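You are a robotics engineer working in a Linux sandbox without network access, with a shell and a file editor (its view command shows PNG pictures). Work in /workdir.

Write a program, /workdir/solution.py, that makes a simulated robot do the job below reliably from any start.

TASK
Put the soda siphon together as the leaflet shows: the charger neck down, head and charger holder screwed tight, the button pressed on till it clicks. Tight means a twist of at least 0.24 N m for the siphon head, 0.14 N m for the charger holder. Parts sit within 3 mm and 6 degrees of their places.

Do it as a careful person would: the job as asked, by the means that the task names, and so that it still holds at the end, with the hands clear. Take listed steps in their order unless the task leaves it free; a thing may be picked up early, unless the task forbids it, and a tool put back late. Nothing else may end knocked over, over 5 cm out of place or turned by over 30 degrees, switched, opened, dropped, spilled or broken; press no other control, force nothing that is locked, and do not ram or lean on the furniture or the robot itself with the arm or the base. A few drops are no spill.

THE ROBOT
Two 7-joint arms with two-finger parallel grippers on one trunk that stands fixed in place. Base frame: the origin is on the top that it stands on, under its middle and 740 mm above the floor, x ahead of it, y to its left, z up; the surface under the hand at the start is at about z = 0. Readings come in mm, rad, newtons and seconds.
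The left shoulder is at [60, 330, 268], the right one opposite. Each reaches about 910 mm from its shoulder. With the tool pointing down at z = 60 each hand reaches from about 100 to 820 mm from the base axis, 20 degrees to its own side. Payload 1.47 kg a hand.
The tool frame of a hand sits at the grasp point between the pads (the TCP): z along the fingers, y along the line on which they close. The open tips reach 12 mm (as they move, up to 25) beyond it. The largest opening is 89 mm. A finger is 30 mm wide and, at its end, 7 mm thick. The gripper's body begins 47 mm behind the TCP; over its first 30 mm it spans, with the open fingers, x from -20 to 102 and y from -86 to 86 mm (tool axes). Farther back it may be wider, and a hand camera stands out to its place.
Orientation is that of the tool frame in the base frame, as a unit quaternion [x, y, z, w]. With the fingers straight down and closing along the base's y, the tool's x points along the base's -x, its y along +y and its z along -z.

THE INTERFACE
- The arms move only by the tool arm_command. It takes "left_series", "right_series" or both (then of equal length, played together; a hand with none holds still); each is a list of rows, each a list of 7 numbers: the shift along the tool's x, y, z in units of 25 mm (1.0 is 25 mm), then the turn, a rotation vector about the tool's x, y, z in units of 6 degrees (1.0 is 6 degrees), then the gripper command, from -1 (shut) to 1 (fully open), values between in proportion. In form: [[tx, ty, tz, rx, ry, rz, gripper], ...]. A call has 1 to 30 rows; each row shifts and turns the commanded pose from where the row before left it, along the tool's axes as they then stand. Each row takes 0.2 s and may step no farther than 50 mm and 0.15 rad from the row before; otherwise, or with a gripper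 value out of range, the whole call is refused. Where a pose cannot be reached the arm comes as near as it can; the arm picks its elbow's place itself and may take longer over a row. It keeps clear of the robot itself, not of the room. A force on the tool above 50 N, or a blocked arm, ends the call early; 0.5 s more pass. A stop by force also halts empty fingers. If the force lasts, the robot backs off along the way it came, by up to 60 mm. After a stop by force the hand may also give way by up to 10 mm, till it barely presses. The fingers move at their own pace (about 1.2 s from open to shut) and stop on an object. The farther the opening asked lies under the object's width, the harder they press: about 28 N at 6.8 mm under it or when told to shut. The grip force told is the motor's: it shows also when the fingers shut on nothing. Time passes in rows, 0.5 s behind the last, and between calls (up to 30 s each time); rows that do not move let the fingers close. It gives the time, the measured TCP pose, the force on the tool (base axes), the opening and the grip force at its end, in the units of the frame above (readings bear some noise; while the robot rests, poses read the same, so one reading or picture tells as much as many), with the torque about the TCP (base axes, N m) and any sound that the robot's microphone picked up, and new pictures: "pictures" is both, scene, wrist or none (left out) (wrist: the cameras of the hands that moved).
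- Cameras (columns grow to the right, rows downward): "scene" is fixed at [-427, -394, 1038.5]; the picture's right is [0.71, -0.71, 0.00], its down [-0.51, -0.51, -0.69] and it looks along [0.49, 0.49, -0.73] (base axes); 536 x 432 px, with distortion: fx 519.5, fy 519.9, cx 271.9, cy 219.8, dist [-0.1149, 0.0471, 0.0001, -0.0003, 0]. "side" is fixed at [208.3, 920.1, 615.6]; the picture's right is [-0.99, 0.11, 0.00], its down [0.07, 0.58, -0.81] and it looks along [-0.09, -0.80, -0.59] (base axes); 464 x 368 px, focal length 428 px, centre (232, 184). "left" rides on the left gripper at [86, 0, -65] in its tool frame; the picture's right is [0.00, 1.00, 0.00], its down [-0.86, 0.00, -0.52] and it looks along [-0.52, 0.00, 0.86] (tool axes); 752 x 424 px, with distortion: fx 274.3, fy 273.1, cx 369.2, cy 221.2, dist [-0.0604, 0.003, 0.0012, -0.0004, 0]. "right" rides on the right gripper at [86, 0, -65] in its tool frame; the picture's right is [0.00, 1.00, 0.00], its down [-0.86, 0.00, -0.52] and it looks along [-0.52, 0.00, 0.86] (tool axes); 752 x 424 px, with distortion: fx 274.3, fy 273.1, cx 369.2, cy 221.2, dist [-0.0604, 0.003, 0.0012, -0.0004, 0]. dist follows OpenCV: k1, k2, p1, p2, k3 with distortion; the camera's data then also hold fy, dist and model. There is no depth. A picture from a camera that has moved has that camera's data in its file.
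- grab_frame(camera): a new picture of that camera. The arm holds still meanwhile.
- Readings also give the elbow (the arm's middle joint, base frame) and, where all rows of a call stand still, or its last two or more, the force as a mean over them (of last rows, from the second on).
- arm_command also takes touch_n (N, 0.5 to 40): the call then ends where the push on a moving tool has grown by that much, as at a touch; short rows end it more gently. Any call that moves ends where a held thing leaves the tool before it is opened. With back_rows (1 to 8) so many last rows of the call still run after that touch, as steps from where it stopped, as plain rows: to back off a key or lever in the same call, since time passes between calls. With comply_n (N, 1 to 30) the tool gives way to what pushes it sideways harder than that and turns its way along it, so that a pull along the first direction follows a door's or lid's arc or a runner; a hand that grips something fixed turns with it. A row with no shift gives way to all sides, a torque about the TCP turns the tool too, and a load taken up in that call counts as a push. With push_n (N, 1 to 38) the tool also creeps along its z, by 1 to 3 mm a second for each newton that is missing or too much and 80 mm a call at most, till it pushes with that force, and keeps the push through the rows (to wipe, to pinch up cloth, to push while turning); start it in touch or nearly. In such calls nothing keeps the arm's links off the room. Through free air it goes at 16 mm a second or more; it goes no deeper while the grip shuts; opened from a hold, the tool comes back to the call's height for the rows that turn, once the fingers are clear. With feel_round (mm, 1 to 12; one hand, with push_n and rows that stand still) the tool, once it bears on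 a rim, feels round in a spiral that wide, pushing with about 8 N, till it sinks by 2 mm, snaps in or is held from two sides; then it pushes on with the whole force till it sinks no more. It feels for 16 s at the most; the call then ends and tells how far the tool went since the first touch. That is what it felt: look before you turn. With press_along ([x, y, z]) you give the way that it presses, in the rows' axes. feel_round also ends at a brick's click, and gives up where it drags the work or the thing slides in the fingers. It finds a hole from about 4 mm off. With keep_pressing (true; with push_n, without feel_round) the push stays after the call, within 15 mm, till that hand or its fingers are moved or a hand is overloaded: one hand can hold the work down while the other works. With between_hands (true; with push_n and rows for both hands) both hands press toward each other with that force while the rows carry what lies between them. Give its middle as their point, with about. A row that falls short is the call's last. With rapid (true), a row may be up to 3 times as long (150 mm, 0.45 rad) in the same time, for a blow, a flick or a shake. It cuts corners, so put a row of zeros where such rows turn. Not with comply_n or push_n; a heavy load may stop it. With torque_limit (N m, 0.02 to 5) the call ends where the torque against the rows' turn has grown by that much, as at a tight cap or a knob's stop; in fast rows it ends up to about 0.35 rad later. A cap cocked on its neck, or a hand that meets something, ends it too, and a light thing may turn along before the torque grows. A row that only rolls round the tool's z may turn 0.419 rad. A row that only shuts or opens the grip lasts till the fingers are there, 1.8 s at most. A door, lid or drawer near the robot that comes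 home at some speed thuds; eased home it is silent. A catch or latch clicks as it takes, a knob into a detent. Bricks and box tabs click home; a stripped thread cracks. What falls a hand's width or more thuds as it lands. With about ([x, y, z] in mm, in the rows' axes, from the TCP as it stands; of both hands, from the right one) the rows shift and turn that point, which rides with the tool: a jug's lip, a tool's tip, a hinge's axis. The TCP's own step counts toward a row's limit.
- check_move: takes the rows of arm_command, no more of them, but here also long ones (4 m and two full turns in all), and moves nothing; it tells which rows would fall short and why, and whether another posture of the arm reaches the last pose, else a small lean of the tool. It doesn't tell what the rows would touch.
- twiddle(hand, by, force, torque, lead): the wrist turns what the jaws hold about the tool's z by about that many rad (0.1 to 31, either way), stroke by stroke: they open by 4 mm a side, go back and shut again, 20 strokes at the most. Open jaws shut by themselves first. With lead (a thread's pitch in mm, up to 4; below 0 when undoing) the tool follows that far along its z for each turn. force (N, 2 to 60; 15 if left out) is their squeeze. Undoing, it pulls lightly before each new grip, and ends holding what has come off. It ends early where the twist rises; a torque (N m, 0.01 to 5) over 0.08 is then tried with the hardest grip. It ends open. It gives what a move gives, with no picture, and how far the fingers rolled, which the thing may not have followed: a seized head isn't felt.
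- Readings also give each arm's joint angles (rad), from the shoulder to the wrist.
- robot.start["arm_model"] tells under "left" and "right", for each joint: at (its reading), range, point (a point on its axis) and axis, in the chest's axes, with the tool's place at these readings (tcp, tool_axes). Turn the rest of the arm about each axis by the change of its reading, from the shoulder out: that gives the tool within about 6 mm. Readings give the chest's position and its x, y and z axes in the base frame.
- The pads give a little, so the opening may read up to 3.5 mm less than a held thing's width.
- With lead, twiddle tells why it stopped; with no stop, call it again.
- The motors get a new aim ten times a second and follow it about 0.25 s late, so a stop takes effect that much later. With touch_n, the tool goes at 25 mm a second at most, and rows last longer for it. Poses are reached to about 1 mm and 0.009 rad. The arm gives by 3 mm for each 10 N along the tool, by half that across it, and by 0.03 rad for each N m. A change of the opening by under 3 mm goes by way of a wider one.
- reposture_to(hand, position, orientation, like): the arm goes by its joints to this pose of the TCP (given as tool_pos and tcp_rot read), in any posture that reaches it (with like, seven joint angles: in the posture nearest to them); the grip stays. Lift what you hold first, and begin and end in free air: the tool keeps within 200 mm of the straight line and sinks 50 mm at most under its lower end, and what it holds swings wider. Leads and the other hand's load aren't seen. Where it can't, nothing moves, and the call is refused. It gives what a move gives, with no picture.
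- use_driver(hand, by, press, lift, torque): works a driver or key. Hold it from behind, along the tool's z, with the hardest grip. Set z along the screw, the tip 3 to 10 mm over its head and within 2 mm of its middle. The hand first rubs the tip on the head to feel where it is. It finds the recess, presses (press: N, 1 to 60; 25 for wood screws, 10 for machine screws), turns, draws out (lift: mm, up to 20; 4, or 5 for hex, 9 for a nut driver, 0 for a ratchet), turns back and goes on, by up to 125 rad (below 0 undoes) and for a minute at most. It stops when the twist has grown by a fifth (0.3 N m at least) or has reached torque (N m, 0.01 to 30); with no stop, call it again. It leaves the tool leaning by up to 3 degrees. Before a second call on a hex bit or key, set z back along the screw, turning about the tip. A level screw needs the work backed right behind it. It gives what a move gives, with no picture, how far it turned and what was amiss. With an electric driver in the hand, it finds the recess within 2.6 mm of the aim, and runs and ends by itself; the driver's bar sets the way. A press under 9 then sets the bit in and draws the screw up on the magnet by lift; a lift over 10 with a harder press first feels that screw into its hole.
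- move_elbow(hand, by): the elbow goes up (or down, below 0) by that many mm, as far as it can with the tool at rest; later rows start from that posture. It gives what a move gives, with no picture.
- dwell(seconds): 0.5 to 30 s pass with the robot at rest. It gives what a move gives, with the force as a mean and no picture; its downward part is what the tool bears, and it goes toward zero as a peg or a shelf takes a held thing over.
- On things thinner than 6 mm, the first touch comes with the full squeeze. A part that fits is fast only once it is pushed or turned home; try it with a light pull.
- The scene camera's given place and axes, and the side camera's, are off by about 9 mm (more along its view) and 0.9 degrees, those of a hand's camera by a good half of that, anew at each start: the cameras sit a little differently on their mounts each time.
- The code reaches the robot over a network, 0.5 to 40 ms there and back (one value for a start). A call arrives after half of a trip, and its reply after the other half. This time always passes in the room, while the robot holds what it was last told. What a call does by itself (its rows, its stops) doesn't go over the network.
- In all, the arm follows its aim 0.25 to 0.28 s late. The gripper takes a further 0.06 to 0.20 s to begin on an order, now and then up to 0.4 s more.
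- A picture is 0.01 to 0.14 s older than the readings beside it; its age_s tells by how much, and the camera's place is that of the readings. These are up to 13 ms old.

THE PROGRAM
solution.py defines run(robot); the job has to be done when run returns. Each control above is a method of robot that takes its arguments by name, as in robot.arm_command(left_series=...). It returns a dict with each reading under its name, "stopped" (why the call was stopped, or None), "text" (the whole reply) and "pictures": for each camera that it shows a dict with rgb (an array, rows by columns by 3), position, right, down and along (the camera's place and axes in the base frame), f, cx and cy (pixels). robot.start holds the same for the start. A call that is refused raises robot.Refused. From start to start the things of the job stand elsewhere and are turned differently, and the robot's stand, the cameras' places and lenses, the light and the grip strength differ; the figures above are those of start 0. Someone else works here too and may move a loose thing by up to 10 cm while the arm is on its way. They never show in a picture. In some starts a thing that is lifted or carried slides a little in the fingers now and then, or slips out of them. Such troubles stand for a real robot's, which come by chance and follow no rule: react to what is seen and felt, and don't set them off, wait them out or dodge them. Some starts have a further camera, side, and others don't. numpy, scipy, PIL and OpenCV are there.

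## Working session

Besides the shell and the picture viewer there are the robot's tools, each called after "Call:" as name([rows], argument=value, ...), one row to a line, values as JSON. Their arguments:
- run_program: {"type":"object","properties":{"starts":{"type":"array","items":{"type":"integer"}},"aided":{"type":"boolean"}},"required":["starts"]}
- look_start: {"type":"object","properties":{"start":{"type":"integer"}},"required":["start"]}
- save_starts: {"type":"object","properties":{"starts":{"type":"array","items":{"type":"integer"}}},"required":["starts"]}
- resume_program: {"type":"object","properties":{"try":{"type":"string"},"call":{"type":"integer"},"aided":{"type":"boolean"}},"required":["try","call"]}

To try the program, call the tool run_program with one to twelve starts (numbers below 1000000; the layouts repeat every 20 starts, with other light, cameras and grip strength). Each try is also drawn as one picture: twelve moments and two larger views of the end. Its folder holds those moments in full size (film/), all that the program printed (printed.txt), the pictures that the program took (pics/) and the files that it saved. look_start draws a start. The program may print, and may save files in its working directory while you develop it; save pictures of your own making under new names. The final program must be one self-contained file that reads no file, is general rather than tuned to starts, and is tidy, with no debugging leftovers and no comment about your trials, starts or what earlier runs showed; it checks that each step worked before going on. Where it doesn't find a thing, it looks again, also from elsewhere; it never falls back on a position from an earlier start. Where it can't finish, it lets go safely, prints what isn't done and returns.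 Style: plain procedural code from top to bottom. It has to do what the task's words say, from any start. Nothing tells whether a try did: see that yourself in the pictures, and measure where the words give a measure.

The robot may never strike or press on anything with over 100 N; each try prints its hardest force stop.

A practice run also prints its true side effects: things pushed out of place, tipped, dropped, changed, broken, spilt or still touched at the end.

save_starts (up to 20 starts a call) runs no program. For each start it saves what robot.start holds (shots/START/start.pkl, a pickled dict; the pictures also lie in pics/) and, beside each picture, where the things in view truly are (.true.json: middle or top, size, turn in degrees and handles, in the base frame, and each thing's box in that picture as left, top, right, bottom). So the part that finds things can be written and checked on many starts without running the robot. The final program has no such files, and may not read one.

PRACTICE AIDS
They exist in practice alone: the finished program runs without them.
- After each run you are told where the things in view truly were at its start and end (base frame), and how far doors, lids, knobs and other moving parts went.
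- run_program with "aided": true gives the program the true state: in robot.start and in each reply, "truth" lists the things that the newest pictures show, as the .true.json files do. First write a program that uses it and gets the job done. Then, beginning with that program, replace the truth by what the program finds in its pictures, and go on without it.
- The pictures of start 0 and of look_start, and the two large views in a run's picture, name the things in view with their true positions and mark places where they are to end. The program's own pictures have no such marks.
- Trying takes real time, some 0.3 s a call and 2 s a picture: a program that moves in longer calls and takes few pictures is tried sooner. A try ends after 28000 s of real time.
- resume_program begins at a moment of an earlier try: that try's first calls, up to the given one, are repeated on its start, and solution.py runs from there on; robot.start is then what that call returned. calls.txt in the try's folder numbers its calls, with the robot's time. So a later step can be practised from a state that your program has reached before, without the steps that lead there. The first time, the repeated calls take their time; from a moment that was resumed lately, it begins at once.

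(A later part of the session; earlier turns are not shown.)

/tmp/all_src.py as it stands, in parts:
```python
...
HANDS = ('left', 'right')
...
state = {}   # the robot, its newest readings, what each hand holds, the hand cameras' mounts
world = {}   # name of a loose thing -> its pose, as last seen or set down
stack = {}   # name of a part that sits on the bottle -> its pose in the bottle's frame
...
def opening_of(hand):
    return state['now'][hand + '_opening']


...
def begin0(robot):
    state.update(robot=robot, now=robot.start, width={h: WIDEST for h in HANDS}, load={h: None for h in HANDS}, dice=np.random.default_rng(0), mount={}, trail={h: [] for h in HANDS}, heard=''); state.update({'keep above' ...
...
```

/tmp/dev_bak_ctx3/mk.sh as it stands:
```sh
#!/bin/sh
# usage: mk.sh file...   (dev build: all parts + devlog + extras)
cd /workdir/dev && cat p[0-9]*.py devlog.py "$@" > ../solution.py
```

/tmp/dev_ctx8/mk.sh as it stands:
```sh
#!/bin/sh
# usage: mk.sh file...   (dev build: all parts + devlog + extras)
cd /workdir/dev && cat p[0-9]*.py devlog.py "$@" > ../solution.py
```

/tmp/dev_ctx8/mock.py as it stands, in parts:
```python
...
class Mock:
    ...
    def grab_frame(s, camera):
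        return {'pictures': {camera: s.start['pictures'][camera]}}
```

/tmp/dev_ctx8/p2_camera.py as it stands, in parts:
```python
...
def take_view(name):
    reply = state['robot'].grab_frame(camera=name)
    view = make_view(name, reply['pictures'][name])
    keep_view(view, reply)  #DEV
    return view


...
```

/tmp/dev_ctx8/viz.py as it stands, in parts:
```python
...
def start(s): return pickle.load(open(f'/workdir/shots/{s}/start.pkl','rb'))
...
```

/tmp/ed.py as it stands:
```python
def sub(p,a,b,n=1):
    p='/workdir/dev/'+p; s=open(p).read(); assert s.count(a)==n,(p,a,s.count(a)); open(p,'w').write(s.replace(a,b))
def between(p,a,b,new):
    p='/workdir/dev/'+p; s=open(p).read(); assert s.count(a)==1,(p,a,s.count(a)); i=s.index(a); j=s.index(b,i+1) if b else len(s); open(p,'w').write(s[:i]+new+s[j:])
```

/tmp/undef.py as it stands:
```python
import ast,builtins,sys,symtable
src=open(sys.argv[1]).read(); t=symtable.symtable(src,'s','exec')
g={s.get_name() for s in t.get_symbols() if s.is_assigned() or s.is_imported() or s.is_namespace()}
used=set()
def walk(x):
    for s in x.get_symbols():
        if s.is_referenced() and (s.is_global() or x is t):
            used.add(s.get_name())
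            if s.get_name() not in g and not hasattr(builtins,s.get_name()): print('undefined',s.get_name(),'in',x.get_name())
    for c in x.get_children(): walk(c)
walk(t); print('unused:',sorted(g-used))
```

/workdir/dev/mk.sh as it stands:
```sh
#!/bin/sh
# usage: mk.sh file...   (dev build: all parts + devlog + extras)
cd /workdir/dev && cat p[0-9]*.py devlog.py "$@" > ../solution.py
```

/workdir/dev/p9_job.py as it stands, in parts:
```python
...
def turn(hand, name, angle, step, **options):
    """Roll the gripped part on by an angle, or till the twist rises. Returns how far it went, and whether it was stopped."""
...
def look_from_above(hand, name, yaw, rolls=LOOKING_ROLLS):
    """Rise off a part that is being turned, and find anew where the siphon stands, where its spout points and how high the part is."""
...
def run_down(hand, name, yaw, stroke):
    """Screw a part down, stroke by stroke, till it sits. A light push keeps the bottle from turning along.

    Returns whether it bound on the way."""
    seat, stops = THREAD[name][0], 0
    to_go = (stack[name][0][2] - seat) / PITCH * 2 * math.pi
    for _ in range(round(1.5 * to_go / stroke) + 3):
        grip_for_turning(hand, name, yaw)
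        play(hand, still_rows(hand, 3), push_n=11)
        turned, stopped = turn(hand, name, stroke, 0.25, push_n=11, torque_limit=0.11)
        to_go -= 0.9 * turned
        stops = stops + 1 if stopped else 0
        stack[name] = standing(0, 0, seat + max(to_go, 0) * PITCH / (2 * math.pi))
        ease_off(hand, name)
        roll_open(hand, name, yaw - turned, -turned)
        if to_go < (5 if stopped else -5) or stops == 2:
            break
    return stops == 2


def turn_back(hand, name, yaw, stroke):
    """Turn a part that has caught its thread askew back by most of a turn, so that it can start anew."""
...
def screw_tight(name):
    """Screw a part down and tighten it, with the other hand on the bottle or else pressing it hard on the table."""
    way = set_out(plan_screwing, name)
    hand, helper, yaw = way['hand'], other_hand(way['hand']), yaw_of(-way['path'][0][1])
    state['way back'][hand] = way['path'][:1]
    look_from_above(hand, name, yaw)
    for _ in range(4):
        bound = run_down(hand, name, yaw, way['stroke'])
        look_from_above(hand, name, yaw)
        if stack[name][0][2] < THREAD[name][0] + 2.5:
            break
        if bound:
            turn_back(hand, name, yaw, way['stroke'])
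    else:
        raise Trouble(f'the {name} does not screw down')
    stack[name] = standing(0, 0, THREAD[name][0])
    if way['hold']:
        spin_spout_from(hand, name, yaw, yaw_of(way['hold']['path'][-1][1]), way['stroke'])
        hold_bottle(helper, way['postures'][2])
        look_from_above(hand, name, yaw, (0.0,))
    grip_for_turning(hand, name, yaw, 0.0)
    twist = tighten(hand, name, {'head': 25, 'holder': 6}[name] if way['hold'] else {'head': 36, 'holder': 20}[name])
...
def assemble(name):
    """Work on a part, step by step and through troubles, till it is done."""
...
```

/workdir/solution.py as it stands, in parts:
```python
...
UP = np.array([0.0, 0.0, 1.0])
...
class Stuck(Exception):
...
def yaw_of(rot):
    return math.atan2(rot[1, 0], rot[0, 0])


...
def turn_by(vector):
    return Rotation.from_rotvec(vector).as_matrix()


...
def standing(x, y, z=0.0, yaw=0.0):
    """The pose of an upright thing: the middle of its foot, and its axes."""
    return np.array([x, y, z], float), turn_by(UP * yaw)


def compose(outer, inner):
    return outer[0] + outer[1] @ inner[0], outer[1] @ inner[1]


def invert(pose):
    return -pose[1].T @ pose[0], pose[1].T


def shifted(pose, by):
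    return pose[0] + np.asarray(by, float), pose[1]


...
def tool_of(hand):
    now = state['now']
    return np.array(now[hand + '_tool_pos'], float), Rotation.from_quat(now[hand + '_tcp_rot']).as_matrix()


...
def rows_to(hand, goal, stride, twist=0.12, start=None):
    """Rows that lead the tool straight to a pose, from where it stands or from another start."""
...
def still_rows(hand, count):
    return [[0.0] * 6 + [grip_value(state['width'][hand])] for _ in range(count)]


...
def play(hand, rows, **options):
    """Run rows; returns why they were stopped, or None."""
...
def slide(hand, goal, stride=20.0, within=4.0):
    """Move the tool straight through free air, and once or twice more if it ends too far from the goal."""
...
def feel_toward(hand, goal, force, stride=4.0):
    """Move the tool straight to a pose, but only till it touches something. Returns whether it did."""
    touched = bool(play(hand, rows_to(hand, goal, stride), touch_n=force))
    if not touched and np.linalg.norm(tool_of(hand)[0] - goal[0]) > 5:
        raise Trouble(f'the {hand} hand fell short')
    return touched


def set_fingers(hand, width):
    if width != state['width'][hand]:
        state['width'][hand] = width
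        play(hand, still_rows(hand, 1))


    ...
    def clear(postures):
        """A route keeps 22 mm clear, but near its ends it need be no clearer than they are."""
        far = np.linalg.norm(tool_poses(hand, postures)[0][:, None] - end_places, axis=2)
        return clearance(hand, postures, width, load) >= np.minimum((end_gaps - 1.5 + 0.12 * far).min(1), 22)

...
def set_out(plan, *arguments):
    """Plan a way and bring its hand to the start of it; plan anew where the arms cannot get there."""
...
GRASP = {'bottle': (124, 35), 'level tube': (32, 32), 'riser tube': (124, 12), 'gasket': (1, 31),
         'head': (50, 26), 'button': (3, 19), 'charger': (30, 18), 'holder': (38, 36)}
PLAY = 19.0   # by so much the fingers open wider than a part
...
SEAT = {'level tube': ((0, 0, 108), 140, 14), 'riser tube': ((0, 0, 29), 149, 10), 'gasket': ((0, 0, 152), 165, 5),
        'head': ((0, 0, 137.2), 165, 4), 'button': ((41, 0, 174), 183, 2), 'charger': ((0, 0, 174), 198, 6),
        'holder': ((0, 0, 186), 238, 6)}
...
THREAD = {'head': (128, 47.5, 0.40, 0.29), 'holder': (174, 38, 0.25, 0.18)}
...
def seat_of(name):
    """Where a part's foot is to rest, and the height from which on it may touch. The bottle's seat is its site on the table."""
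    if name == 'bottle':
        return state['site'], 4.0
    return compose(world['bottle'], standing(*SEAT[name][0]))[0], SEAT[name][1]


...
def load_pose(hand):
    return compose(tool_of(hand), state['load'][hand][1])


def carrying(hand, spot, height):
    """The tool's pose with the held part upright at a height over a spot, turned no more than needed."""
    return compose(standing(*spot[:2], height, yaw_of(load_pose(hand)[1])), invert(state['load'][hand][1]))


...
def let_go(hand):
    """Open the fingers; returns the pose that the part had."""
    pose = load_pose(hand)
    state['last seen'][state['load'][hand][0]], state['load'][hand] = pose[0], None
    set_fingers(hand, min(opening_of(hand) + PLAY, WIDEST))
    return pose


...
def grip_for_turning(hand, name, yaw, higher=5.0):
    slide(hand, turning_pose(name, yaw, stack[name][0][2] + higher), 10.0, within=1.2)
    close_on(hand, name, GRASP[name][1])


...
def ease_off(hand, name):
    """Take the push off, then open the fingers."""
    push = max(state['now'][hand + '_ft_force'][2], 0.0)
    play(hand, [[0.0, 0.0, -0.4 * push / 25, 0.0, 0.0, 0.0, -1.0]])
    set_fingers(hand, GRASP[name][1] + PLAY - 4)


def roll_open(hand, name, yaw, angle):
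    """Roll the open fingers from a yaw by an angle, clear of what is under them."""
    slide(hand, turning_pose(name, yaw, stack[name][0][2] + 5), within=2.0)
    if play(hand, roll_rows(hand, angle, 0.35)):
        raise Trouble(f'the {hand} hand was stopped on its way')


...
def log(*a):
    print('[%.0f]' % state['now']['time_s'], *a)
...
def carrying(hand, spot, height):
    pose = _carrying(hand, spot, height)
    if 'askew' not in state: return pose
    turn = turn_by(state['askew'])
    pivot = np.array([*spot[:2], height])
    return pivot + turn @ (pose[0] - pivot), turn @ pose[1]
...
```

```bash
cd /workdir && awk '/^\[2475\]/{f=1} /^\[2640\]/{f=0} f' runs/030_start30/printed.txt | cut -c1-260 | head -60; grep -n "lowered head" -B6 runs/030_start30/printed.txt | cut -c1-250; awk '$2>676 && $2<700' runs/030_start30/calls.txt;  awk '$2>888 && $2<900' runs/030_start38/calls.txt
```

```text
[2475]   above bottle [175.6   13.23   0.  ] 0.65 off truth [-0.4   1.23  0.  ] true tilt 0 head off truth [-0.79  1.84 -2.94] yaw -1 true tilt 0
[2475]   seated head [175.65  13.1  135.45] 0.73 off truth [-0.75  1.7  -1.55] yaw -1 true tilt 0 
Trouble: the head does not screw down.
[2485] ^
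[2487] plan_screwing head right rating 28 [ 2.11 -0.54 -0.72  2.31 -0.36  1.28 -2.61] tool z [ 0.  0. -1.]
[2498]   above bottle [175.86  13.26   0.  ] 0.72 off truth [-0.14  1.26  0.  ] true tilt 0 head off truth [-0.54  1.86 -1.55] yaw -0 true tilt 0
[2498]   seated head [175.94  13.27 135.63] 0.77 off truth [-0.45  1.87 -1.37] yaw -0 true tilt 0 
[2514]   shut on head 25.9 27.8 [0.3 0.  0.3]
[2516]   call right [176.4  15.4 212.3] F [-0.2 -0.6  0.7] Tz 0.02 w 25.8 27.7 stopped in row 3 (right hand): the torque grew by the amount asked; the commanded pose is  
[2516]   turned 0.54 of 5.40 z 212.3 [-0.2 -0.6  0.7] T 0.02
[2522]   shut on head 25.5 28.1 [ 0.  -0.4 -0.4]
[2531]   turned 5.39 of 5.40 z 209.5 [ 2.4  1.2 11.5] T 0.03
[2539]   shut on head 26.2 28.2 [-0.4 -0.2 -0.7]
[2545]   turned 5.40 of 5.40 z 206.5 [-0.2  1.8  9. ] T 0.01
[2555]   shut on head 26.4 27.6 [-0.3  0.5 -0.8]
[2561]   turned 5.40 of 5.40 z 205.0 [0.3 1.  9.7] T 0.03
[2570]   shut on head 26.4 28.0 [-0.4  0.1  0.4]
[2576]   turned 5.40 of 5.40 z 202.9 [-2.1 -1.6 10.3] T 0.04
[2584]   shut on head 26.0 28.0 [ 0.1 -0.4  0.8]
[2589]   call right [181.6  27.2 203.5] F [ 0.8 -0.9  0.4] Tz 0.01 w 26.0 27.9 stopped in row 14 (right hand): the torque grew by the amount asked; the commanded pose is 
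[2589]   turned 3.31 of 5.40 z 203.5 [ 0.8 -0.9  0.4] T 0.01
[2603]   above bottle [181.53  28.8    0.  ] 0.68 off truth [-0.47  1.8   0.  ] true tilt 0 head off truth [-0.82  1.68  0.  ] yaw 0 true tilt 0
[2603]   seated head [181.59  28.85 127.35] 0.72 off truth [-0.76  1.72 -0.65] yaw 0 true tilt 0 
[2615] plan_hold left left rating 22 [ 0.78  0.72 -0.11  1.54  0.48  1.99  0.32] tool z [-0.89  0.24 -0.39]
[2630]   shut on bottle 58.9 28.0 [ 0.1 -1.   1. ]
[2633]   above bottle [181.06  28.72   0.  ] 0.66 off truth [-0.94  0.72  0.  ] true tilt 0 head off truth [-1.29  0.6   0.  ] yaw -0 true tilt 0
[2633]   seated head [181.14  29.17 126.66] 0.69 off truth [-1.21  1.05 -1.34] yaw -0 true tilt 0 
[2644]   shut on head 26.0 27.9 [2.1 0.5 0.8]
[2647]   turned 0.04 of 0.05 z 200.0 [-1.  -7.5 25. ] T 0.14
[2648]   turned 0.05 of 0.05 z 199.8 [-0.6 -7.8 25.1] T 0.2
[2650]   turned 0.04 of 0.05 z 199.8 [-0.6 -8.1 23.5] T 0.23
[2652]   turned 0.05 of 0.05 z 199.7 [-1.9 -7.3 25. ] T 0.2
[2653]   turned 0.05 of 0.05 z 199.6 [-0.7 -7.7 25.7] T 0.23
[2655]   turned 0.05 of 0.05 z 199.2 [-0.5 -7.9 25. ] T 0.34
[2656]   turned 0.04 of 0.05 z 199.1 [-0.2 -8.1 25.1] T 0.37
[2658]   turned 0.05 of 0.05 z 199.1 [-1.4 -7.3 25.6] T 0.44
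[2674]   above bottle [180.99  29.54   0.  ] 0.69 off truth [-1.01  1.54  0.  ] true tilt 0 head off truth [-0.5   1.85  0.  ] yaw -0 true tilt 0
[2674]   seated head [181.09  29.55 127.15] 0.73 off truth [-0.41  1.85 -0.85] yaw -0 true tilt 0 
The head is screwed on with 0.38 N m.
[2687] plan_fetching button left rating 32 [1.25 0.46 0.   1.81 0.29 0.98 1.08] tool z [-0.25  0.   -0.97]
[2700]   look button [ 187.91 -204.19    0.  ] 0.77 off truth [ 0.91 -1.19  0.  ] true tilt 0 
[2706]   shut on button 19.3 28.0 [-0.9  0.9  0. ]
[2721]   call left [505.6 303.3 125.9] F [ 0.9 -0.1  0. ] Tz 0.05 w 88.7 0.0  ['heard: thud']
[2721] DROPPED button [520.29 317.97   0.  ] h 95 [([533.0, 329.0, 8.0], 0)]
Trouble: test drop.
[2721] ^
[2753] found button [532.1  329.39   0.  ] 0.73 off [-0.9   0.39  0.  ]
[2753] plan_fetching button left rating 36 [ 0.    0.19 -0.    2.21  0.    0.74 -2.44] tool z [ 0.  0. -1.]
[2764]   look button [531.46 329.25   0.  ] 0.76 off truth [-1.54  0.25  0.  ] true tilt 0 
[2764]   rest button 30.362747902705255 27.725547411719695 0.0 3.141592653589793
[2771]   shut on button 18.5 27.7 [ 0.4 -0.4  0.8]
[2774] plan_placing button left rating 36 [ 1.34 -0.72  0.08  2.62  0.06  1.24  1.03] tool z [ 0.  0. -1.]
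[2781]   look bottle [182.25  27.12   0.  ] 0.71 off truth [ 0.25 -0.88  0.  ] true tilt 0 head off truth [ 0.75 -0.58  0.  ] yaw -0 true tilt 0
[2781]   load button slid [-0.79  0.71  1.29] swung 0.1 0.53 off truth [ 0.91 -0.89 -0.99] true tilt 0 | before off truth [ 1.9 -0.5  0.3] true tilt 0
[2787]   call left [147.   44.  200.5] F [-1.6 -0.4  1.4] Tz -0.03 w 18.5 27.5  ['heard: snap']
[2788]   call left [146.6  43.8 200.4] F [-0.7 -0.3  0. ] Tz -0.03 w 18.5 28.0 stopped in row 3 (left hand): the force on the tool changed by as much as was asked; the c 
[2788]   lowered button short -1.1 aside [0.45 1.08] [-0.7 -0.3  0. ] heard: snap
[2792]   look bottle [182.75  27.53   0.  ] 0.67 off truth [ 1.75 -0.47  0.  ] true tilt 0 head off truth [ 1.43 -0.73  0.  ] yaw 0 true tilt 0
[2792]   seated button [144.78  43.55 172.91] 0.71 off truth [ 0.78 -0.45 -1.09] true tilt 0 
The button is in place.
92-[651]   rest head 117.33894710861895 19.926563967526775 1.5707963267948963 1.5707963267948963
93-[663]   shut on head 26.5 28.0 [-0.3 -0.2 -0.3]
94-[665] plan_placing head left rating 34 [ 0.88  0.95 -0.1   0.91  0.91  2.37 -2.33] tool z [-0.94  0.23 -0.25]
95-[669]   look bottle [102.23 -94.28   0.  ] 0.63 off truth [-1.77  1.72  0.  ] true tilt 0 
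96-[669]   load head slid [1.86 1.33 0.37] swung 0.7 0.62 off truth [0.04 1.43 3.39] yaw -0 true tilt 1 | before off truth [ 0.52 -0.07  1.68] yaw 0 true tilt 1
97-[678]   call left [117.1 -99.2 210.7] F [-0.4 -1.  -4.8] Tz -0.01 w 26.5 27.9 stopped in row 11 (left hand): the force on the tool changed by as much as was asked; the  
98:[678]   lowered head short 3.2 aside [-0.33 -0.12] [-0.4 -1.  -4.8] 
334 678.1 s arm_command
335 679.3 s arm_command
336 680.8 s arm_command
337 683.5 s arm_command
338 683.6 s grab_frame
339 687.5 s arm_command
340 689.6 s reposture_to
341 691.4 s reposture_to
342 693.4 s reposture_to
343 695.2 s reposture_to
344 697.0 s reposture_to
345 698.9 s reposture_to
346 698.9 s check_move
347 699.7 s arm_command
427 889.6 s arm_command
428 890.7 s arm_command
429 892.2 s arm_command
430 895.6 s arm_command
431 895.6 s grab_frame
432 897.6 s arm_command
```

```bash
cd /workdir && cat > /tmp/mkres.py <<'E'
"""usage: mkres.py run:view ... ; writes dev/x_res.py which restores the state by nearest start time"""
import sys,pickle,base64,numpy as np
tabs=pickle.load(open('/workdir/dev/tabs.pkl','rb'))
S=[]
for a in sys.argv[1:]:
    run,n=a.split(':')
    v=pickle.load(open(f'/workdir/runs/{run}/view{int(n):03d}.pkl','rb'))
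    s=int(run.split('start')[1])
    S.append(dict(t=v['t'],table=tabs[s%20],mount=v['mounts'],world=v['world'],stack=v['stack'],load=v['load']))
open('/workdir/dev/x_res.py','w').write(f'''
import base64
SAVED = pickle.loads(base64.b64decode({base64.b64encode(pickle.dumps(S))!r}))
def restore(robot):
    s = min(SAVED, key=lambda s: abs(s['t'] - robot.start['time_s']))
    begin0(robot)
    state.update(table=s['table'], mount=s['mount'], load=s['load'])
    state['width'] = {{h: 0.0 if s['load'][h] else opening_of(h) for h in HANDS}}
    world.update(s['world']); stack.update(s['stack'])
    for h in HANDS: take_view(h)
''')
E
python /tmp/mkres.py 030_start30:58 030_start38:84 031_start22:30
cat dev/p2_camera.py | sed -n 1,75p; cat /tmp/t60.py
```

```text
# ---------------------------------------------------------------- cameras

def make_view(name, picture):
    """A picture with its camera's data. The true place of a camera is its told one times its mount."""
    told = (np.array(picture['position'], float),
            Rotation.from_matrix(np.array([picture['right'], picture['down'], picture['along']]).T).as_matrix())
    lens = np.array([[picture['f'], 0, picture['cx']], [0, picture.get('fy', picture['f']), picture['cy']], [0, 0, 1]])
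    view = {'name': name, 'rgb': np.asarray(picture['rgb'], np.uint8), 'told': told, 'lens': lens,
            'dist': np.array(picture.get('dist', np.zeros(5)), float), 'size': np.shape(picture['rgb'])[:2],
            'joints': {hand: joints_of(hand) for hand in HANDS}, 'openings': {hand: opening_of(hand) for hand in HANDS}}
    if name in HANDS:
        view['tool'], view['held'] = tool_of(name), state['load'][name]
        state.setdefault(name + ' view', view)
    return view


def planned_view(hand, joints, tool):
    """What the hand's camera would be from another posture."""
    known = state[hand + ' view']
    view = {key: known[key] for key in ('name', 'lens', 'dist', 'size')}
    view.update(tool=tool, told=compose(tool, compose(invert(known['tool']), known['told'])),
                joints={hand: joints, other_hand(hand): joints_of(other_hand(hand))},
                openings={hand: opening_of(hand) for hand in HANDS})
    return view


def take_view(name):
    reply = state['robot'].grab_frame(camera=name)
    view = make_view(name, reply['pictures'][name])
    keep_view(view, reply)  #DEV
    return view


def camera_of(view):
    mount = state['mount'].get(view['name'])
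    return view['told'] if mount is None else compose(view['told'], mount)


def project(view, points):
    """Pixels of points, and which of them lie in the picture."""
    place, rot = camera_of(view)
    local = (points - place) @ rot
    depth = np.maximum(local[..., 2], 1e-3)
    x, y = np.clip(local[..., 0] / depth, -3, 3), np.clip(local[..., 1] / depth, -3, 3)
    k1, k2, p1, p2, k3 = view['dist']
    r2 = x * x + y * y
    swell = 1 + r2 * (k1 + r2 * (k2 + r2 * k3))
    lens = view['lens']
    u = lens[0, 0] * (x * swell + 2 * p1 * x * y + p2 * (r2 + 2 * x * x)) + lens[0, 2]
    v = lens[1, 1] * (y * swell + p1 * (r2 + 2 * y * y) + 2 * p2 * x * y) + lens[1, 2]
    rows, columns = view['size']
    inside = (local[..., 2] > 5) & (r2 < 3.5) & (u > 1) & (u < columns - 2) & (v > 1) & (v < rows - 2)
    return np.stack([u, v], -1), inside


def lens_rays(view, pixels):
    """Directions of pixels in the camera's own axes."""
    flat = cv2.undistortPointsIter(np.array(pixels, float).reshape(-1, 1, 2), view['lens'], view['dist'], None, None,
                                   (cv2.TERM_CRITERIA_COUNT, 20, 0)).reshape(-1, 2)
    return unit(np.column_stack([flat, np.ones(len(flat))]))


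def on_level(view, pixels, height):
    """Where the pixels' rays meet a level plane."""
    place, rot = camera_of(view)
    rays = lens_rays(view, pixels) @ rot.T
    return place + rays * ((height - place[2]) / np.minimum(rays[:, 2], -1e-3))[:, None]


def sample(image, pixels):
    """Values of an image between its pixels."""
    flat = pixels.reshape(-1, 2).astype(np.float32)
    grid = np.pad(flat, ((0, -len(flat) % 1024), (0, 0))).reshape(-1, 1024, 2)
exec(open('/workdir/dev/off.py').read())
def rows(run,t0,t1,step=1):
    out=[]
    for f in sorted(glob.glob(f'/workdir/runs/{run}/view*.pkl')):
        v=pickle.load(open(f,'rb'))
        T={t['name']:t for t in v['raw truth'] or []}
        if 'head' in v['stack'] and t0<v['t']<t1 and 'siphon head' in T and 'siphon bottle' in T:
            b=T['siphon bottle']; h=T['siphon head']
            s='%s t=%.0f head z %s tilt %s rel yaw %.0f '%(run,v['t'],h['foot_top_z'],h['tilt'],(h['yaw']-b['yaw'])%360)
            for n in ('level tube','riser tube','gasket ring'):
                if n in T: s+=' | %s %s z%s yaw %.0f t%s'%(n[:5],np.array(T[n]['centre'][:2])-b['centre'][:2],T[n]['foot_top_z'][0],(T[n]['yaw']-b['yaw'])%360,T[n]['tilt'])
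            out.append(s)
    return out
print('\n'.join(rows('030_start30',600,2700)[::2]))
print('\n'.join(rows('030_start38',600,3000)[::3]))
for r in ('030_start20','030_start25','030_start28','030_start32','027_start21','027_start27','027_start35'):
    print('\n'.join(rows(r,0,3000)[:5:4]))
```

```bash
cd /workdir && python - <<'E'
exec(open('/tmp/ed.py').read())
f='dev/p9_job.py'
sub(f,'''    Returns whether it bound on the way."""''','''    Returns whether a rising twist ended it."""''')
sub(f,'''    return stops == 2
''','''    return stops > 0
''')
sub(f,'''        bound = run_down(hand, name, yaw, way['stroke'])
        look_from_above(hand, name, yaw)
        if stack[name][0][2] < THREAD[name][0] + 2.5:
            break
        if bound:
            turn_back(hand, name, yaw, way['stroke'])
''','''        stopped = run_down(hand, name, yaw, way['stroke'])
        look_from_above(hand, name, yaw)
        share_left = (stack[name][0][2] - THREAD[name][0]) / (SEAT[name][0][2] - THREAD[name][0])
        if share_left < (0.5 if stopped else 0.25):
            break
        if share_left >= 0.5:
            turn_back(hand, name, yaw, way['stroke'])
''')
sub(f,'''        play(hand, still_rows(hand, 3), push_n=11)
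        turn(hand, name, -stroke, 0.25, push_n=11)''','''        play(hand, still_rows(hand, 4), push_n=18)
        turn(hand, name, -stroke, 0.25, push_n=18)''')
E
cat > dev/x_t1.py <<'E'
def run(robot):
    restore(robot); state['verbose'] = True
    try: assemble('head')
    except Stuck as e: print('STUCK', e)
E
sh dev/mk.sh x_res.py x_t1.py && python /tmp/undef.py solution.py
```

```text
unused: ['dump', 'run', 'show', 'time']Traceback (most recent call last):
  File "<stdin>", line 3, in <module>
  File "<string>", line 2, in sub
FileNotFoundError: [Errno 2] No such file or directory: '/workdir/dev/dev/p9_job.py'
```

Call:
resume_program(try="030_start30", call=338, aided=true)

```text
start 30: the program ran to its end; ended at 872 s after 104 calls; force stops 0; side effects: none; picture: runs/032_start30/film.png
truly, at the start (base frame, mm): siphon bottle middle [104.0, -96.0, 70.0], turned 37.0 degrees; level tube middle [260.0, -96.0, 21.0], turned -7.0 degrees; riser tube middle [218.0, 145.0, 74.0], turned -92.0 degrees; gasket ring middle [134.0, -191.0, 4.0], turned -107.0 degrees; gas charger middle [117.0, 195.0, 32.0], turned 44.0 degrees; siphon head middle [286.0, -280.0, 35.0], turned 72.0 degrees; push button middle [187.0, -203.0, 8.0], turned 100.0 degrees; charger holder middle [30.0, -462.0, 36.0], turned 84.0 degrees; soda siphon leaflet middle [556.0, -13.0, 133.0], turned -78.0 degrees; tube holder middle [218.0, 145.0, 38.0], turned -92.0 degrees
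truly, at the end (base frame, mm): siphon bottle middle [104.0, -96.0, 70.0], turned 37.0 degrees; level tube middle [446.0, -332.0, 15.0], turned -72.0 degrees; riser tube middle [105.0, -97.0, 87.0], turned 177.0 degrees; gasket ring middle [222.0, -79.0, 4.0], turned 149.0 degrees; gas charger middle [117.0, 195.0, 32.0], turned 44.0 degrees; siphon head middle [274.0, -323.0, 35.0], turned 66.0 degrees; push button middle [187.0, -203.0, 8.0], turned 100.0 degrees; charger holder middle [30.0, -462.0, 36.0], turned 84.0 degrees
9] F [0.4 0.  0.5] Tz 0.0 w 45.1 0.2  
[798]   call left [-30.  167.3 397.1] F [0.1 0.4 0.4] Tz -0.01 w 45.1 0.0  
[800]   call left [115.8 118.8 403.4] F [-0.3  1.2 -0.1] Tz 0.0 w 45.1 0.0  
[801]   call left [279.7 202.5 407.1] F [-0.6  0.5  0.3] Tz 0.02 w 45.1 0.1  
[803]   call left [339.7 410.9 409.2] F [-0.2  0.6  0.1] Tz 0.0 w 45.1 0.1  
[805]   call left [209.5 624.5 408.5] F [ 0.6 -0.2 -0.3] Tz 0.01 w 45.1 0.0  
[807]   call right [ 121.7 -583.9  406.6] F [-1.5  1.2 -0.2] Tz 0.0 w 60.6 0.0  
[810]   call right [ 291.2 -696.6  378.8] F [ 0.  -0.5 -0.1] Tz 0.01 w 60.6 0.1  
[812]   call right [ 503.2 -542.6  403.1] F [-0.3  0.   0.8] Tz 0.0 w 60.6 0.0  
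[814]   call right [ 397.6 -588.   393.5] F [0.2 0.8 0.4] Tz -0.02 w 60.6 0.0  
[817]   call right [ 433.6 -467.4  394.3] F [-0.1  0.8 -0.3] Tz 0.01 w 60.6 0.1  
[819]   call right [ 524.5 -167.3  412.7] F [ 0.2 -1.3  0.1] Tz 0.0 w 60.6 0.0  
[822]   call right [ 440.7 -484.7  422.4] F [ 0.3 -0.4 -0.3] Tz 0.02 w 60.6 0.1  
[823]   call right [ 209.3 -623.5  408.5] F [ 0.2 -0.6  0.5] Tz -0.04 w 60.6 0.1  
[839]   call left [371.6 551.5 397.7] F [-0.2 -0.5  0.4] Tz 0.01 w 45.1 0.2  
[842]   call left [490.9 384.8 372.1] F [-1.1  0.2 -0.9] Tz -0.01 w 45.1 0.1  
[843]   call left [357.8 164.3 408.3] F [-0.2 -0.2 -0.3] Tz 0.02 w 45.1 0.0  
[846]   call left [411.6 214.5 407. ] F [-0.1  0.4 -0.5] Tz -0.03 w 45.1 0.0  
[849]   call left [370.5  75.  415.8] F [-0.4 -0.2 -0.1] Tz 0.0 w 45.1 0.1  
[850]   call left [419.3 405.4 409.5] F [-0.4  0.9  0. ] Tz 0.0 w 45.1 0.1  
[853]   call left [209.8 623.7 408.8] F [ 0.5  0.2 -0.8] Tz 0.0 w 45.1 0.0  
[855]   call right [ 196.9 -626.9  384.4] F [0.3 0.3 0.1] Tz 0.0 w 60.6 0.0  
[857]   call right [ 295.3 -488.6  390.3] F [ 0.7 -0.2  0.4] Tz -0.01 w 60.6 0.1  
[858]   call right [ 295.2 -465.7  387.9] F [-0.2  0.6 -0.2] Tz 0.01 w 60.6 0.1  
[860]   call right [ 471.  -390.2  389.2] F [ 0.3  0.9 -0.3] Tz 0.05 w 60.6 0.0  
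[862]   call right [ 540.4 -481.3  384. ] F [-0.1  0.3  0. ] Tz 0.0 w 60.6 0.1  
[865]   call right [ 468.  -106.2  384.4] F [ 0.2 -0.3  0.4] Tz 0.01 w 60.6 0.1  
[867]   call right [163.2  82.9 393.8] F [-0.1  0.3 -0.3] Tz 0.01 w 60.6 0.0  
[867]   POSTURE differs [ 1.27 -0.02  0.    1.56  0.08  1.75 -1.97] [ 0.74 -0.02  0.53  1.56  0.09  1.75 -1.98]
[870]   call right [ 436.1 -280.2  404.3] F [-0.2 -0.3 -0.4] Tz 0.0 w 60.6 0.0  
[872]   call right [ 209.4 -623.4  409. ] F [0.  0.3 0. ] Tz 0.01 w 60.6 0.0  
STUCK the bottle is nowhere to be seen
```

```bash
cd /workdir && for d in runs/02[3-9]_* runs/03[01]_*; do f=$d/printed.txt; [ -f $f ] || continue; for n in head holder; do grep -E "plan_placing $n|ASKEW $n|lowered $n|load $n" $f | tail -4 | awk -v d=$d -v n=$n '/plan_placing/{sub(/.*tool z/,""); z=$0; a=""} /ASKEW/{a=$4} /load/{sub(/.*swung/,""); sw=$1} /lowered/{sub(/.*short/,""); print substr(d,6), n, "z", z, "askew", a, "swung", sw, "short", $0}'; done; done | awk '$0 ~ /askew [0-9]/ || $0 !~ /-1\.  *\]|-1\.\]/' | cut -c1-170
```

```text
025_start20 head z  [ 0.2   0.16 -0.97] askew  swung -1.1 short  -1.2 aside [0.92 0.48] [-0.6 -0.6 -1.5] 
025_start25 head z  [-0.19 -0.16 -0.97] askew  swung -0.8 short  1.5 aside [0.6  0.41] [ 1.3  1.3 -0.3] 
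025_start25 holder z  [-0.45 -0.16 -0.88] askew  swung 0.3 short  1.1 aside [0.08 0.18] [-0.1 -1.2  0.4] 
025_start28 head z  [ 0.05 -0.24 -0.97] askew  swung -0.1 short  0.1 aside [0.12 0.85] [ 0.3 -0.2  0.6] 
025_start28 holder z  [-0.37 -0.3  -0.88] askew  swung 0.5 short  0.8 aside [-1.06 -0.62] [-0.2 -0.8  0.5] 
025_start30 holder z  [-0.08 -0.47 -0.88] askew  swung 0.4 short  -0.5 aside [ 1.62 -0.97] [-0.3 -0.5  1. ] 
025_start32 holder z  [ 0.2   0.16 -0.97] askew  swung 0.4 short  0.3 aside [-0.58 -0.11] [ 1.3  0.4 -0.6] 
026_start22 head z  [ 0.05  0.24 -0.97] askew  swung -0.1 short  -0.7 aside [0.43 0.26] [-0.2 -0.8  1.2] 
026_start22 holder z  [-0.19  0.16 -0.97] askew  swung 0.6 short  -0.1 aside [ 0.33 -0.28] [0.1 0.2 0.8] 
026_start23 head z  [-0.24 -0.41 -0.88] askew  swung -0.1 short  1.0 aside [-0.48 -0.46] [-0.5 -0.2  1.2] 
026_start23 holder z  [-0.12 -0.21 -0.97] askew  swung 0.5 short  0.6 aside [ 0.22 -0.6 ] [-0.6 -0.3  0.6] 
026_start29 head z  [-0.19  0.15 -0.97] askew  swung -0.2 short  -0.3 aside [ 0.38 -0.  ] [-0.3  0.1  0.9] 
026_start29 holder z  [-0.44 -0.76 -0.48] askew  swung -0.1 short  -0.7 aside [0.03 0.34] [ 1.1 -0.6  1. ] 
026_start33 holder z  [-0.23 -0.08 -0.97] askew  swung 0.4 short  0.9 aside [-0.06  0.13] [-0.1 -0.3  0.3] 
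027_start27 holder z  [-0.12 -0.21 -0.97] askew  swung 0.5 short  0.4 aside [-0.77  0.03] [-0.6 -0.6  0.2] 
027_start31 head z  [-0.78  0.37 -0.5 ] askew  swung -0.5 short  1.7 aside [0.7  0.28] [-0.1  0.1  0. ] 
027_start31 holder z  [-0.67  0.24 -0.7 ] askew  swung -0.9 short  0.8 aside [ 1.7  -0.55] [-0.8 -0.8  0.2] 
027_start34 holder z  [-0.12 -0.22 -0.97] askew  swung 0.2 short  -0.8 aside [-0.21 -0.45] [-1.5 -0.7 -0.2] 
027_start36 head z  [-0.19 -0.15 -0.97] askew  swung -1.0 short  0.8 aside [0.15 0.31] [-0.3 -1.3  0.5] 
027_start36 holder z  [-0.05  0.24 -0.97] askew  swung 1.2 short  0.6 aside [0.7  0.84] [-0.9 -0.7  0.3] 
030_start20 head z  [-0.57 -0.78 -0.24] askew  swung 0.3 short  0.9 aside [ 0.21 -0.69] [-0.6  0.7  0.5] 
030_start25 head z  [-0.73 -0.49 -0.48] askew  swung 0.7 short  1.1 aside [-0.43 -0.52] [ 0.1  0.4 -0.2] 
030_start25 holder z  [-0.74  0.62 -0.25] askew  swung -0.3 short  -1.0 aside [ 1.22 -0.81] [-0.3 -0.5 -0.4] 
030_start28 head z  [-0.67 -0.7  -0.24] askew  swung -1.3 short  1.4 aside [-0.85  0.75] [0.6 0.4 0.6] 
030_start30 head z  [-0.94  0.23 -0.25] askew  swung 0.7 short  3.2 aside [-0.33 -0.12] [-0.4 -1.  -4.8] 
030_start30 holder z  [-0.49  0.84 -0.25] askew  swung -1.1 short  10.8 aside [ 0.75 -0.1 ] [-1.5  0.3 -0.8] 
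030_start30 holder z  [-0.49  0.84 -0.25] askew  swung -1.1 short  0.6 aside [-0.15  0.29] [0.  0.  1.4] 
030_start38 head z  [-0.9  -0.44 -0.  ] askew  swung 0.8 short  0.7 aside [-0.86  0.52] [ 0.4 -0.2 -4.4] 
031_start22 head z  [-0.05  0.25 -0.97] askew 3 swung -0.6 short  1.0 aside [0.57 0.44] [-0.2 -0.7 -0.3] 
031_start22 holder z  [-0.19  0.16 -0.97] askew 3 swung 0.4 short  0.6 aside [ 0.08 -0.77] [ 0.5 -0.2  0.6] 
031_start28 head z  [-0.12  0.21 -0.97] askew 9 swung -0.4 short  1.0 aside [0.44 0.84] [-0.2  0.2 -3.3] 
031_start28 holder z  [-0.36 -0.31 -0.88] askew 9 swung 0.6 short  2.5 aside [0.57 0.62] [-0.2 -0.1 -0.1] 
031_start30 head z  [ 0. -0. -1.] askew 3 swung -0.8 short  0.1 aside [ 0.52 -0.54] [-1.4  1.  -1.6] 
031_start30 holder z  [-0.09 -0.47 -0.88] askew 3 swung -1.5 short  1.8 aside [1.18 0.84] [-0.5 -0.6  0.6] 
031_start36 head z  [-0.19 -0.15 -0.97] askew 5 swung -0.8 short  0.7 aside [ 1.42 -0.78] [ 0.4  1.8 -0.7] 
031_start36 holder z  [-0.12  0.22 -0.97] askew 5 swung 0.9 short  0.6 aside [ 0.92 -0.58] [ 0.6  0.2 -0.2] 
031_start37 head z  [-0.   -0.01 -1.  ] askew 5 swung -0.6 short  2.1 aside [-0.28  0.64] [-0.1  1.5 -0.3] 
031_start37 holder z  [-0.09  0.47 -0.88] askew 5 swung 0.5 short  1.1 aside [-0.27 -0.04] [ 0.  -0.7 -0.4] 
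031_start38 head z  [-0.01  0.   -1.  ] askew 9 swung -0.4 short  0.9 aside [0.58 0.29] [-1.  -0.2  0.8] 
031_start38 holder z  [-0.49  0.84 -0.25] askew 9 swung -0.5 short  3.2 aside [-0.36 -0.21] [ 0.  -0.1 -2. ] 
```

```bash
cd /workdir && python - <<'E'
exec(open('/tmp/ed.py').read())
f='p9_job.py'
sub(f,'''    Returns whether it bound on the way."""''','''    Returns whether a rising twist ended it."""''')
sub(f,'''    return stops == 2
''','''    return stops > 0
''')
sub(f,'''        bound = run_down(hand, name, yaw, way['stroke'])
        look_from_above(hand, name, yaw)
        if stack[name][0][2] < THREAD[name][0] + 2.5:
            break
        if bound:
            turn_back(hand, name, yaw, way['stroke'])
''','''        stopped = run_down(hand, name, yaw, way['stroke'])
        look_from_above(hand, name, yaw)
        share_left = (stack[name][0][2] - THREAD[name][0]) / (SEAT[name][0][2] - THREAD[name][0])
        if share_left < (0.5 if stopped else 0.25):
            break
        if share_left >= 0.5:
            turn_back(hand, name, yaw, way['stroke'])
''')
sub(f,'''        play(hand, still_rows(hand, 3), push_n=11)
        turn(hand, name, -stroke, 0.25, push_n=11)''','''        play(hand, still_rows(hand, 4), push_n=18)
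        turn(hand, name, -stroke, 0.25, push_n=18)''')
import pickle,glob
for s in ('031_start28',):
    for f in sorted(glob.glob(f'/workdir/runs/{s}/view*.pkl')):
        v=pickle.load(open(f,'rb'))
        if v['t']>190 and v['t']<270: print(f[-11:],v['t'],v['name'],list(v['stack']), {h:l and l[0] for h,l in v['load'].items()})
E
awk '$2>214 && $2<240' runs/031_start28/calls.txt; awk '/^\[20/{f=1} /^\[25/{f=0} f' runs/031_start28/printed.txt | cut -c1-200
```

```text
view025.pkl 192.9 right ['level tube', 'riser tube', 'gasket'] {'left': None, 'right': None}
view026.pkl 209.8 left ['level tube', 'riser tube', 'gasket'] {'left': None, 'right': None}
view027.pkl 222.6 left ['level tube', 'riser tube', 'gasket'] {'left': 'head', 'right': None}
view028.pkl 233.2 left ['level tube', 'riser tube', 'gasket', 'head'] {'left': None, 'right': None}
view029.pkl 265.2 right ['level tube', 'riser tube', 'gasket', 'head'] {'left': None, 'right': None}
view030.pkl 268.4 right ['level tube', 'riser tube', 'gasket', 'head'] {'left': None, 'right': None}
128 215.3 s arm_command
129 216.6 s arm_command
130 217.8 s arm_command
131 220.5 s reposture_to
132 222.6 s reposture_to
133 222.7 s check_move
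134 222.7 s grab_frame
135 224.6 s arm_command
136 225.7 s arm_command
137 226.7 s arm_command
138 229.6 s arm_command
139 230.7 s arm_command
140 232.2 s arm_command
141 233.2 s arm_command
142 233.2 s grab_frame
143 235.2 s arm_command
144 237.4 s reposture_to
145 239.0 s reposture_to
```

```bash
cd /workdir && python /tmp/mkres.py 031_start28:27 && cat > dev/x_t1.py <<'E'
def tr(tag):
    r = state['robot'].grab_frame(camera='scene')
    T = {t['name']: t for t in r['truth']}
    if 'siphon head' in T and 'siphon bottle' in T:
        b, h = T['siphon bottle'], T['siphon head']
        log('TRUTH', tag, b['centre'], 'head z', h['foot_top_z'], 'tilt', h['tilt'], 'rel yaw %.0f' % ((h['yaw'] - b['yaw']) % 360))
        world['bottle'] = standing(*b['centre'][:2], 0, math.radians(h['yaw']))
def run(robot):
    restore(robot); state['save'] = False
    hand, name = 'left', 'head'
    tr('begin')
    for degrees, axis, force in ((6, 0, 8), (10, 0, 8), (10, 1, 12), (14, 0, 12)):
        foot, touch = seat_of(name)
        slide(hand, carrying(hand, foot, touch + 8)); slide(hand, carrying(hand, foot, touch + 5), within=0.5)
        feel_toward(hand, carrying(hand, foot, foot[2] + 5), 3.0)
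        t = turn_by(math.radians(degrees) * tool_of(hand)[1][:, axis])
        def askew(height):
            pose, pivot = carrying(hand, foot, height), np.array([*foot[:2], height + 3])
            return pivot + t @ (pose[0] - pivot), t @ pose[1]
        a, b = askew(foot[2] + 5), askew(foot[2] - 6)
        play(hand, rows_to(hand, a, 3, 0.04)); tr('askew')
        feel_toward(hand, b, force, 2.0)
        log('TRIAL', degrees, axis, force, 'short', load_pose(hand)[0][2] - foot[2], state['now'][hand + '_ft_force']); tr('down')
        let_go(hand); stack[name] = standing(*SEAT[name][0]); tr('let go')
        slide(hand, shifted(tool_of(hand), 50 * UP))
        way = set_out(plan_turning, name, hand); yaw = yaw_of(-way['path'][0][1]); state['tried'].clear()
        set_fingers(hand, GRASP[name][1] + PLAY - 4)
        grip_for_turning(hand, name, yaw)
        play(hand, still_rows(hand, 3), push_n=11)
        turned, stopped = turn(hand, name, min(3.0, way['stroke']), 0.25, push_n=11, torque_limit=0.11); tr('turned')
        if stopped:
            log('BOUND')
            ease_off(hand, name); roll_open(hand, name, yaw - turned, -turned); slide(hand, shifted(tool_of(hand), 50 * UP))
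            state['verbose'] = True
            assemble('head'); tr('end')
            return
        turn(hand, name, -turned - 0.3, 0.25, push_n=6); tr('back')
        pose = compose(world['bottle'], stack.pop(name))
        state['load'][hand] = name, compose(invert(tool_of(hand)), pose)
        play(hand, rows_to(hand, shifted(tool_of(hand), 12 * UP), 3)); tr('lifted')
        slide(hand, shifted(tool_of(hand), 25 * UP))
E
sh dev/mk.sh x_res.py x_t1.py && python /tmp/undef.py solution.py
```

```text
unused: ['dump', 'run', 'show', 'time']
```

Call:
resume_program(try="031_start28", call=134, aided=true)

```text
start 28: the program crashed; ended at 354 s after 119 calls; force stops 0; side effects: siphon head is still touched; picture: runs/033_start28/film.png
truly, at the start (base frame, mm): siphon bottle middle [235.0, -134.0, 70.0], turned -107.0 degrees; level tube middle [319.0, -108.0, 21.0], turned 46.0 degrees; riser tube middle [174.0, 116.0, 74.0], turned -109.0 degrees; gasket ring middle [57.0, -531.0, 4.0], turned -10.0 degrees; gas charger middle [105.0, -228.0, 32.0], turned -74.0 degrees; siphon head middle [128.0, -136.0, 35.0], turned 113.0 degrees; push button middle [55.0, -708.0, 8.0], turned -102.0 degrees; charger holder middle [25.0, -445.0, 36.0], turned -135.0 degrees; soda siphon leaflet middle [482.0, -227.0, 133.0], turned -86.0 degrees; tube holder middle [174.0, 116.0, 38.0], turned -109.0 degrees
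truly, at the end (base frame, mm): siphon bottle middle [227.0, -120.0, 70.0], turned -21.0 degrees; level tube middle [227.0, -119.0, 129.0], turned 61.0 degrees; riser tube middle [226.0, -118.0, 97.0], turned 1.0 degrees; gasket ring middle [226.0, -118.0, 156.0], turned -134.0 degrees; gas charger middle [105.0, -228.0, 32.0], turned -74.0 degrees; siphon head middle [253.0, -127.0, 172.0], turned -15.0 degrees; push button middle [55.0, -708.0, 8.0], turned -102.0 degrees; charger holder middle [25.0, -445.0, 36.0], turned -135.0 degrees; soda siphon leaflet middle [482.0, -227.0, 133.0], turned -86.0 degrees; tube holder middle [175.0, 117.0, 38.0], turned -109.0 degrees
10 1 12 short 1.8127600048807437 [0.6, 0.7, 0.7]
[299] TRUTH down [232.0, -143.0, 71.0] head z [134.0, 210.0] tilt 3 rel yaw 30
[300] TRUTH let go [229.0, -140.0, 70.0] head z [137.0, 207.0] tilt 0 rel yaw 30
[301] plan_turning head left rating 22 [ 1.39  0.08 -0.17  1.84  0.01  1.22  1.22] tool z [ 0.  0. -1.]
[312]   shut on head 26.4 23.0 [-0.4 -0.1  0.5]
[316]   turned 3.00 of 3.00 z 210.8 [ 0.5 -0.5 11.4] T 0.0
[316] TRUTH turned [229.0, -144.0, 70.0] head z [136.0, 206.0] tilt 0 rel yaw 252
[320]   turned 2.99 of -3.30 z 211.7 [ 0.7 -1.1  5.9] T -0.08
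[320] TRUTH back [231.0, -142.0, 70.0] head z [137.0, 207.0] tilt 0 rel yaw 30
[321] TRUTH lifted [231.0, -142.0, 70.0] head z [143.0, 214.0] tilt 0 rel yaw 31
[330] TRUTH askew [231.0, -142.0, 70.0] head z [129.0, 219.0] tilt 14 rel yaw 31
[331]   call left [ 235.3 -160.4  211.5] F [ 0.1 -0.9  2.1] Tz 0.04 w 25.9 22.8 stopped in row 5 (left hand): the force on the tool changed by as much as was asked; the c 
[331] TRIAL 14 0 12 short 1.5714210992103403 [0.1, -0.9, 2.1]
[331] TRUTH down [229.0, -134.0, 74.0] head z [128.0, 215.0] tilt 11 rel yaw 31
[332] TRUTH let go [229.0, -129.0, 73.0] head z [131.0, 213.0] tilt 8 rel yaw 31
[334] plan_turning head left rating 25 [ 2.47  0.94 -1.8   1.81  0.91  1.61  2.32] tool z [ 0.  0. -1.]
[339] refused left [ 229.   -129.    264.54] [ 2.47  0.94 -1.8   1.81  0.91  1.61  2.32] it found no way there; nothing moved
[339] plan_turning head left rating 18 [ 1.4   0.04 -0.18  1.88  0.01  1.21  2.96] tool z [ 0.  0. -1.]
[346]   shut on head 25.9 22.3 [-0.5 -0.7  0.3]
[350]   turned 3.00 of 3.00 z 211.6 [ 1.2 -1.3 10.2] T 0.05
[350] TRUTH turned [236.0, -141.0, 70.0] head z [136.0, 207.0] tilt 1 rel yaw 303
[354]   call left [ 229.5 -128.8  210.3] F [0.1 1.1 5.7] Tz -0.05 w 25.7 22.7  ['left hand out of reach, approached as far as the arm can: row 14 (row 14: joint 7 at its end (1 is at the shoulder); short by 0.0 mm and 0.192 rad)']
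Traceback (most recent call last):
  File "solution.py", line 2368, in run
    turn(hand, name, -turned - 0.3, 0.25, push_n=6); tr('back')
    ~~~~^^^^^^^^^^^^^^^^^^^^^^^^^^^^^^^^^^^^^^^^^^^
  File "solution.py", line 2026, in turn
    raise Trouble(f'the fingers lost the {name}')
<run_path>.Trouble: the fingers lost the head
```

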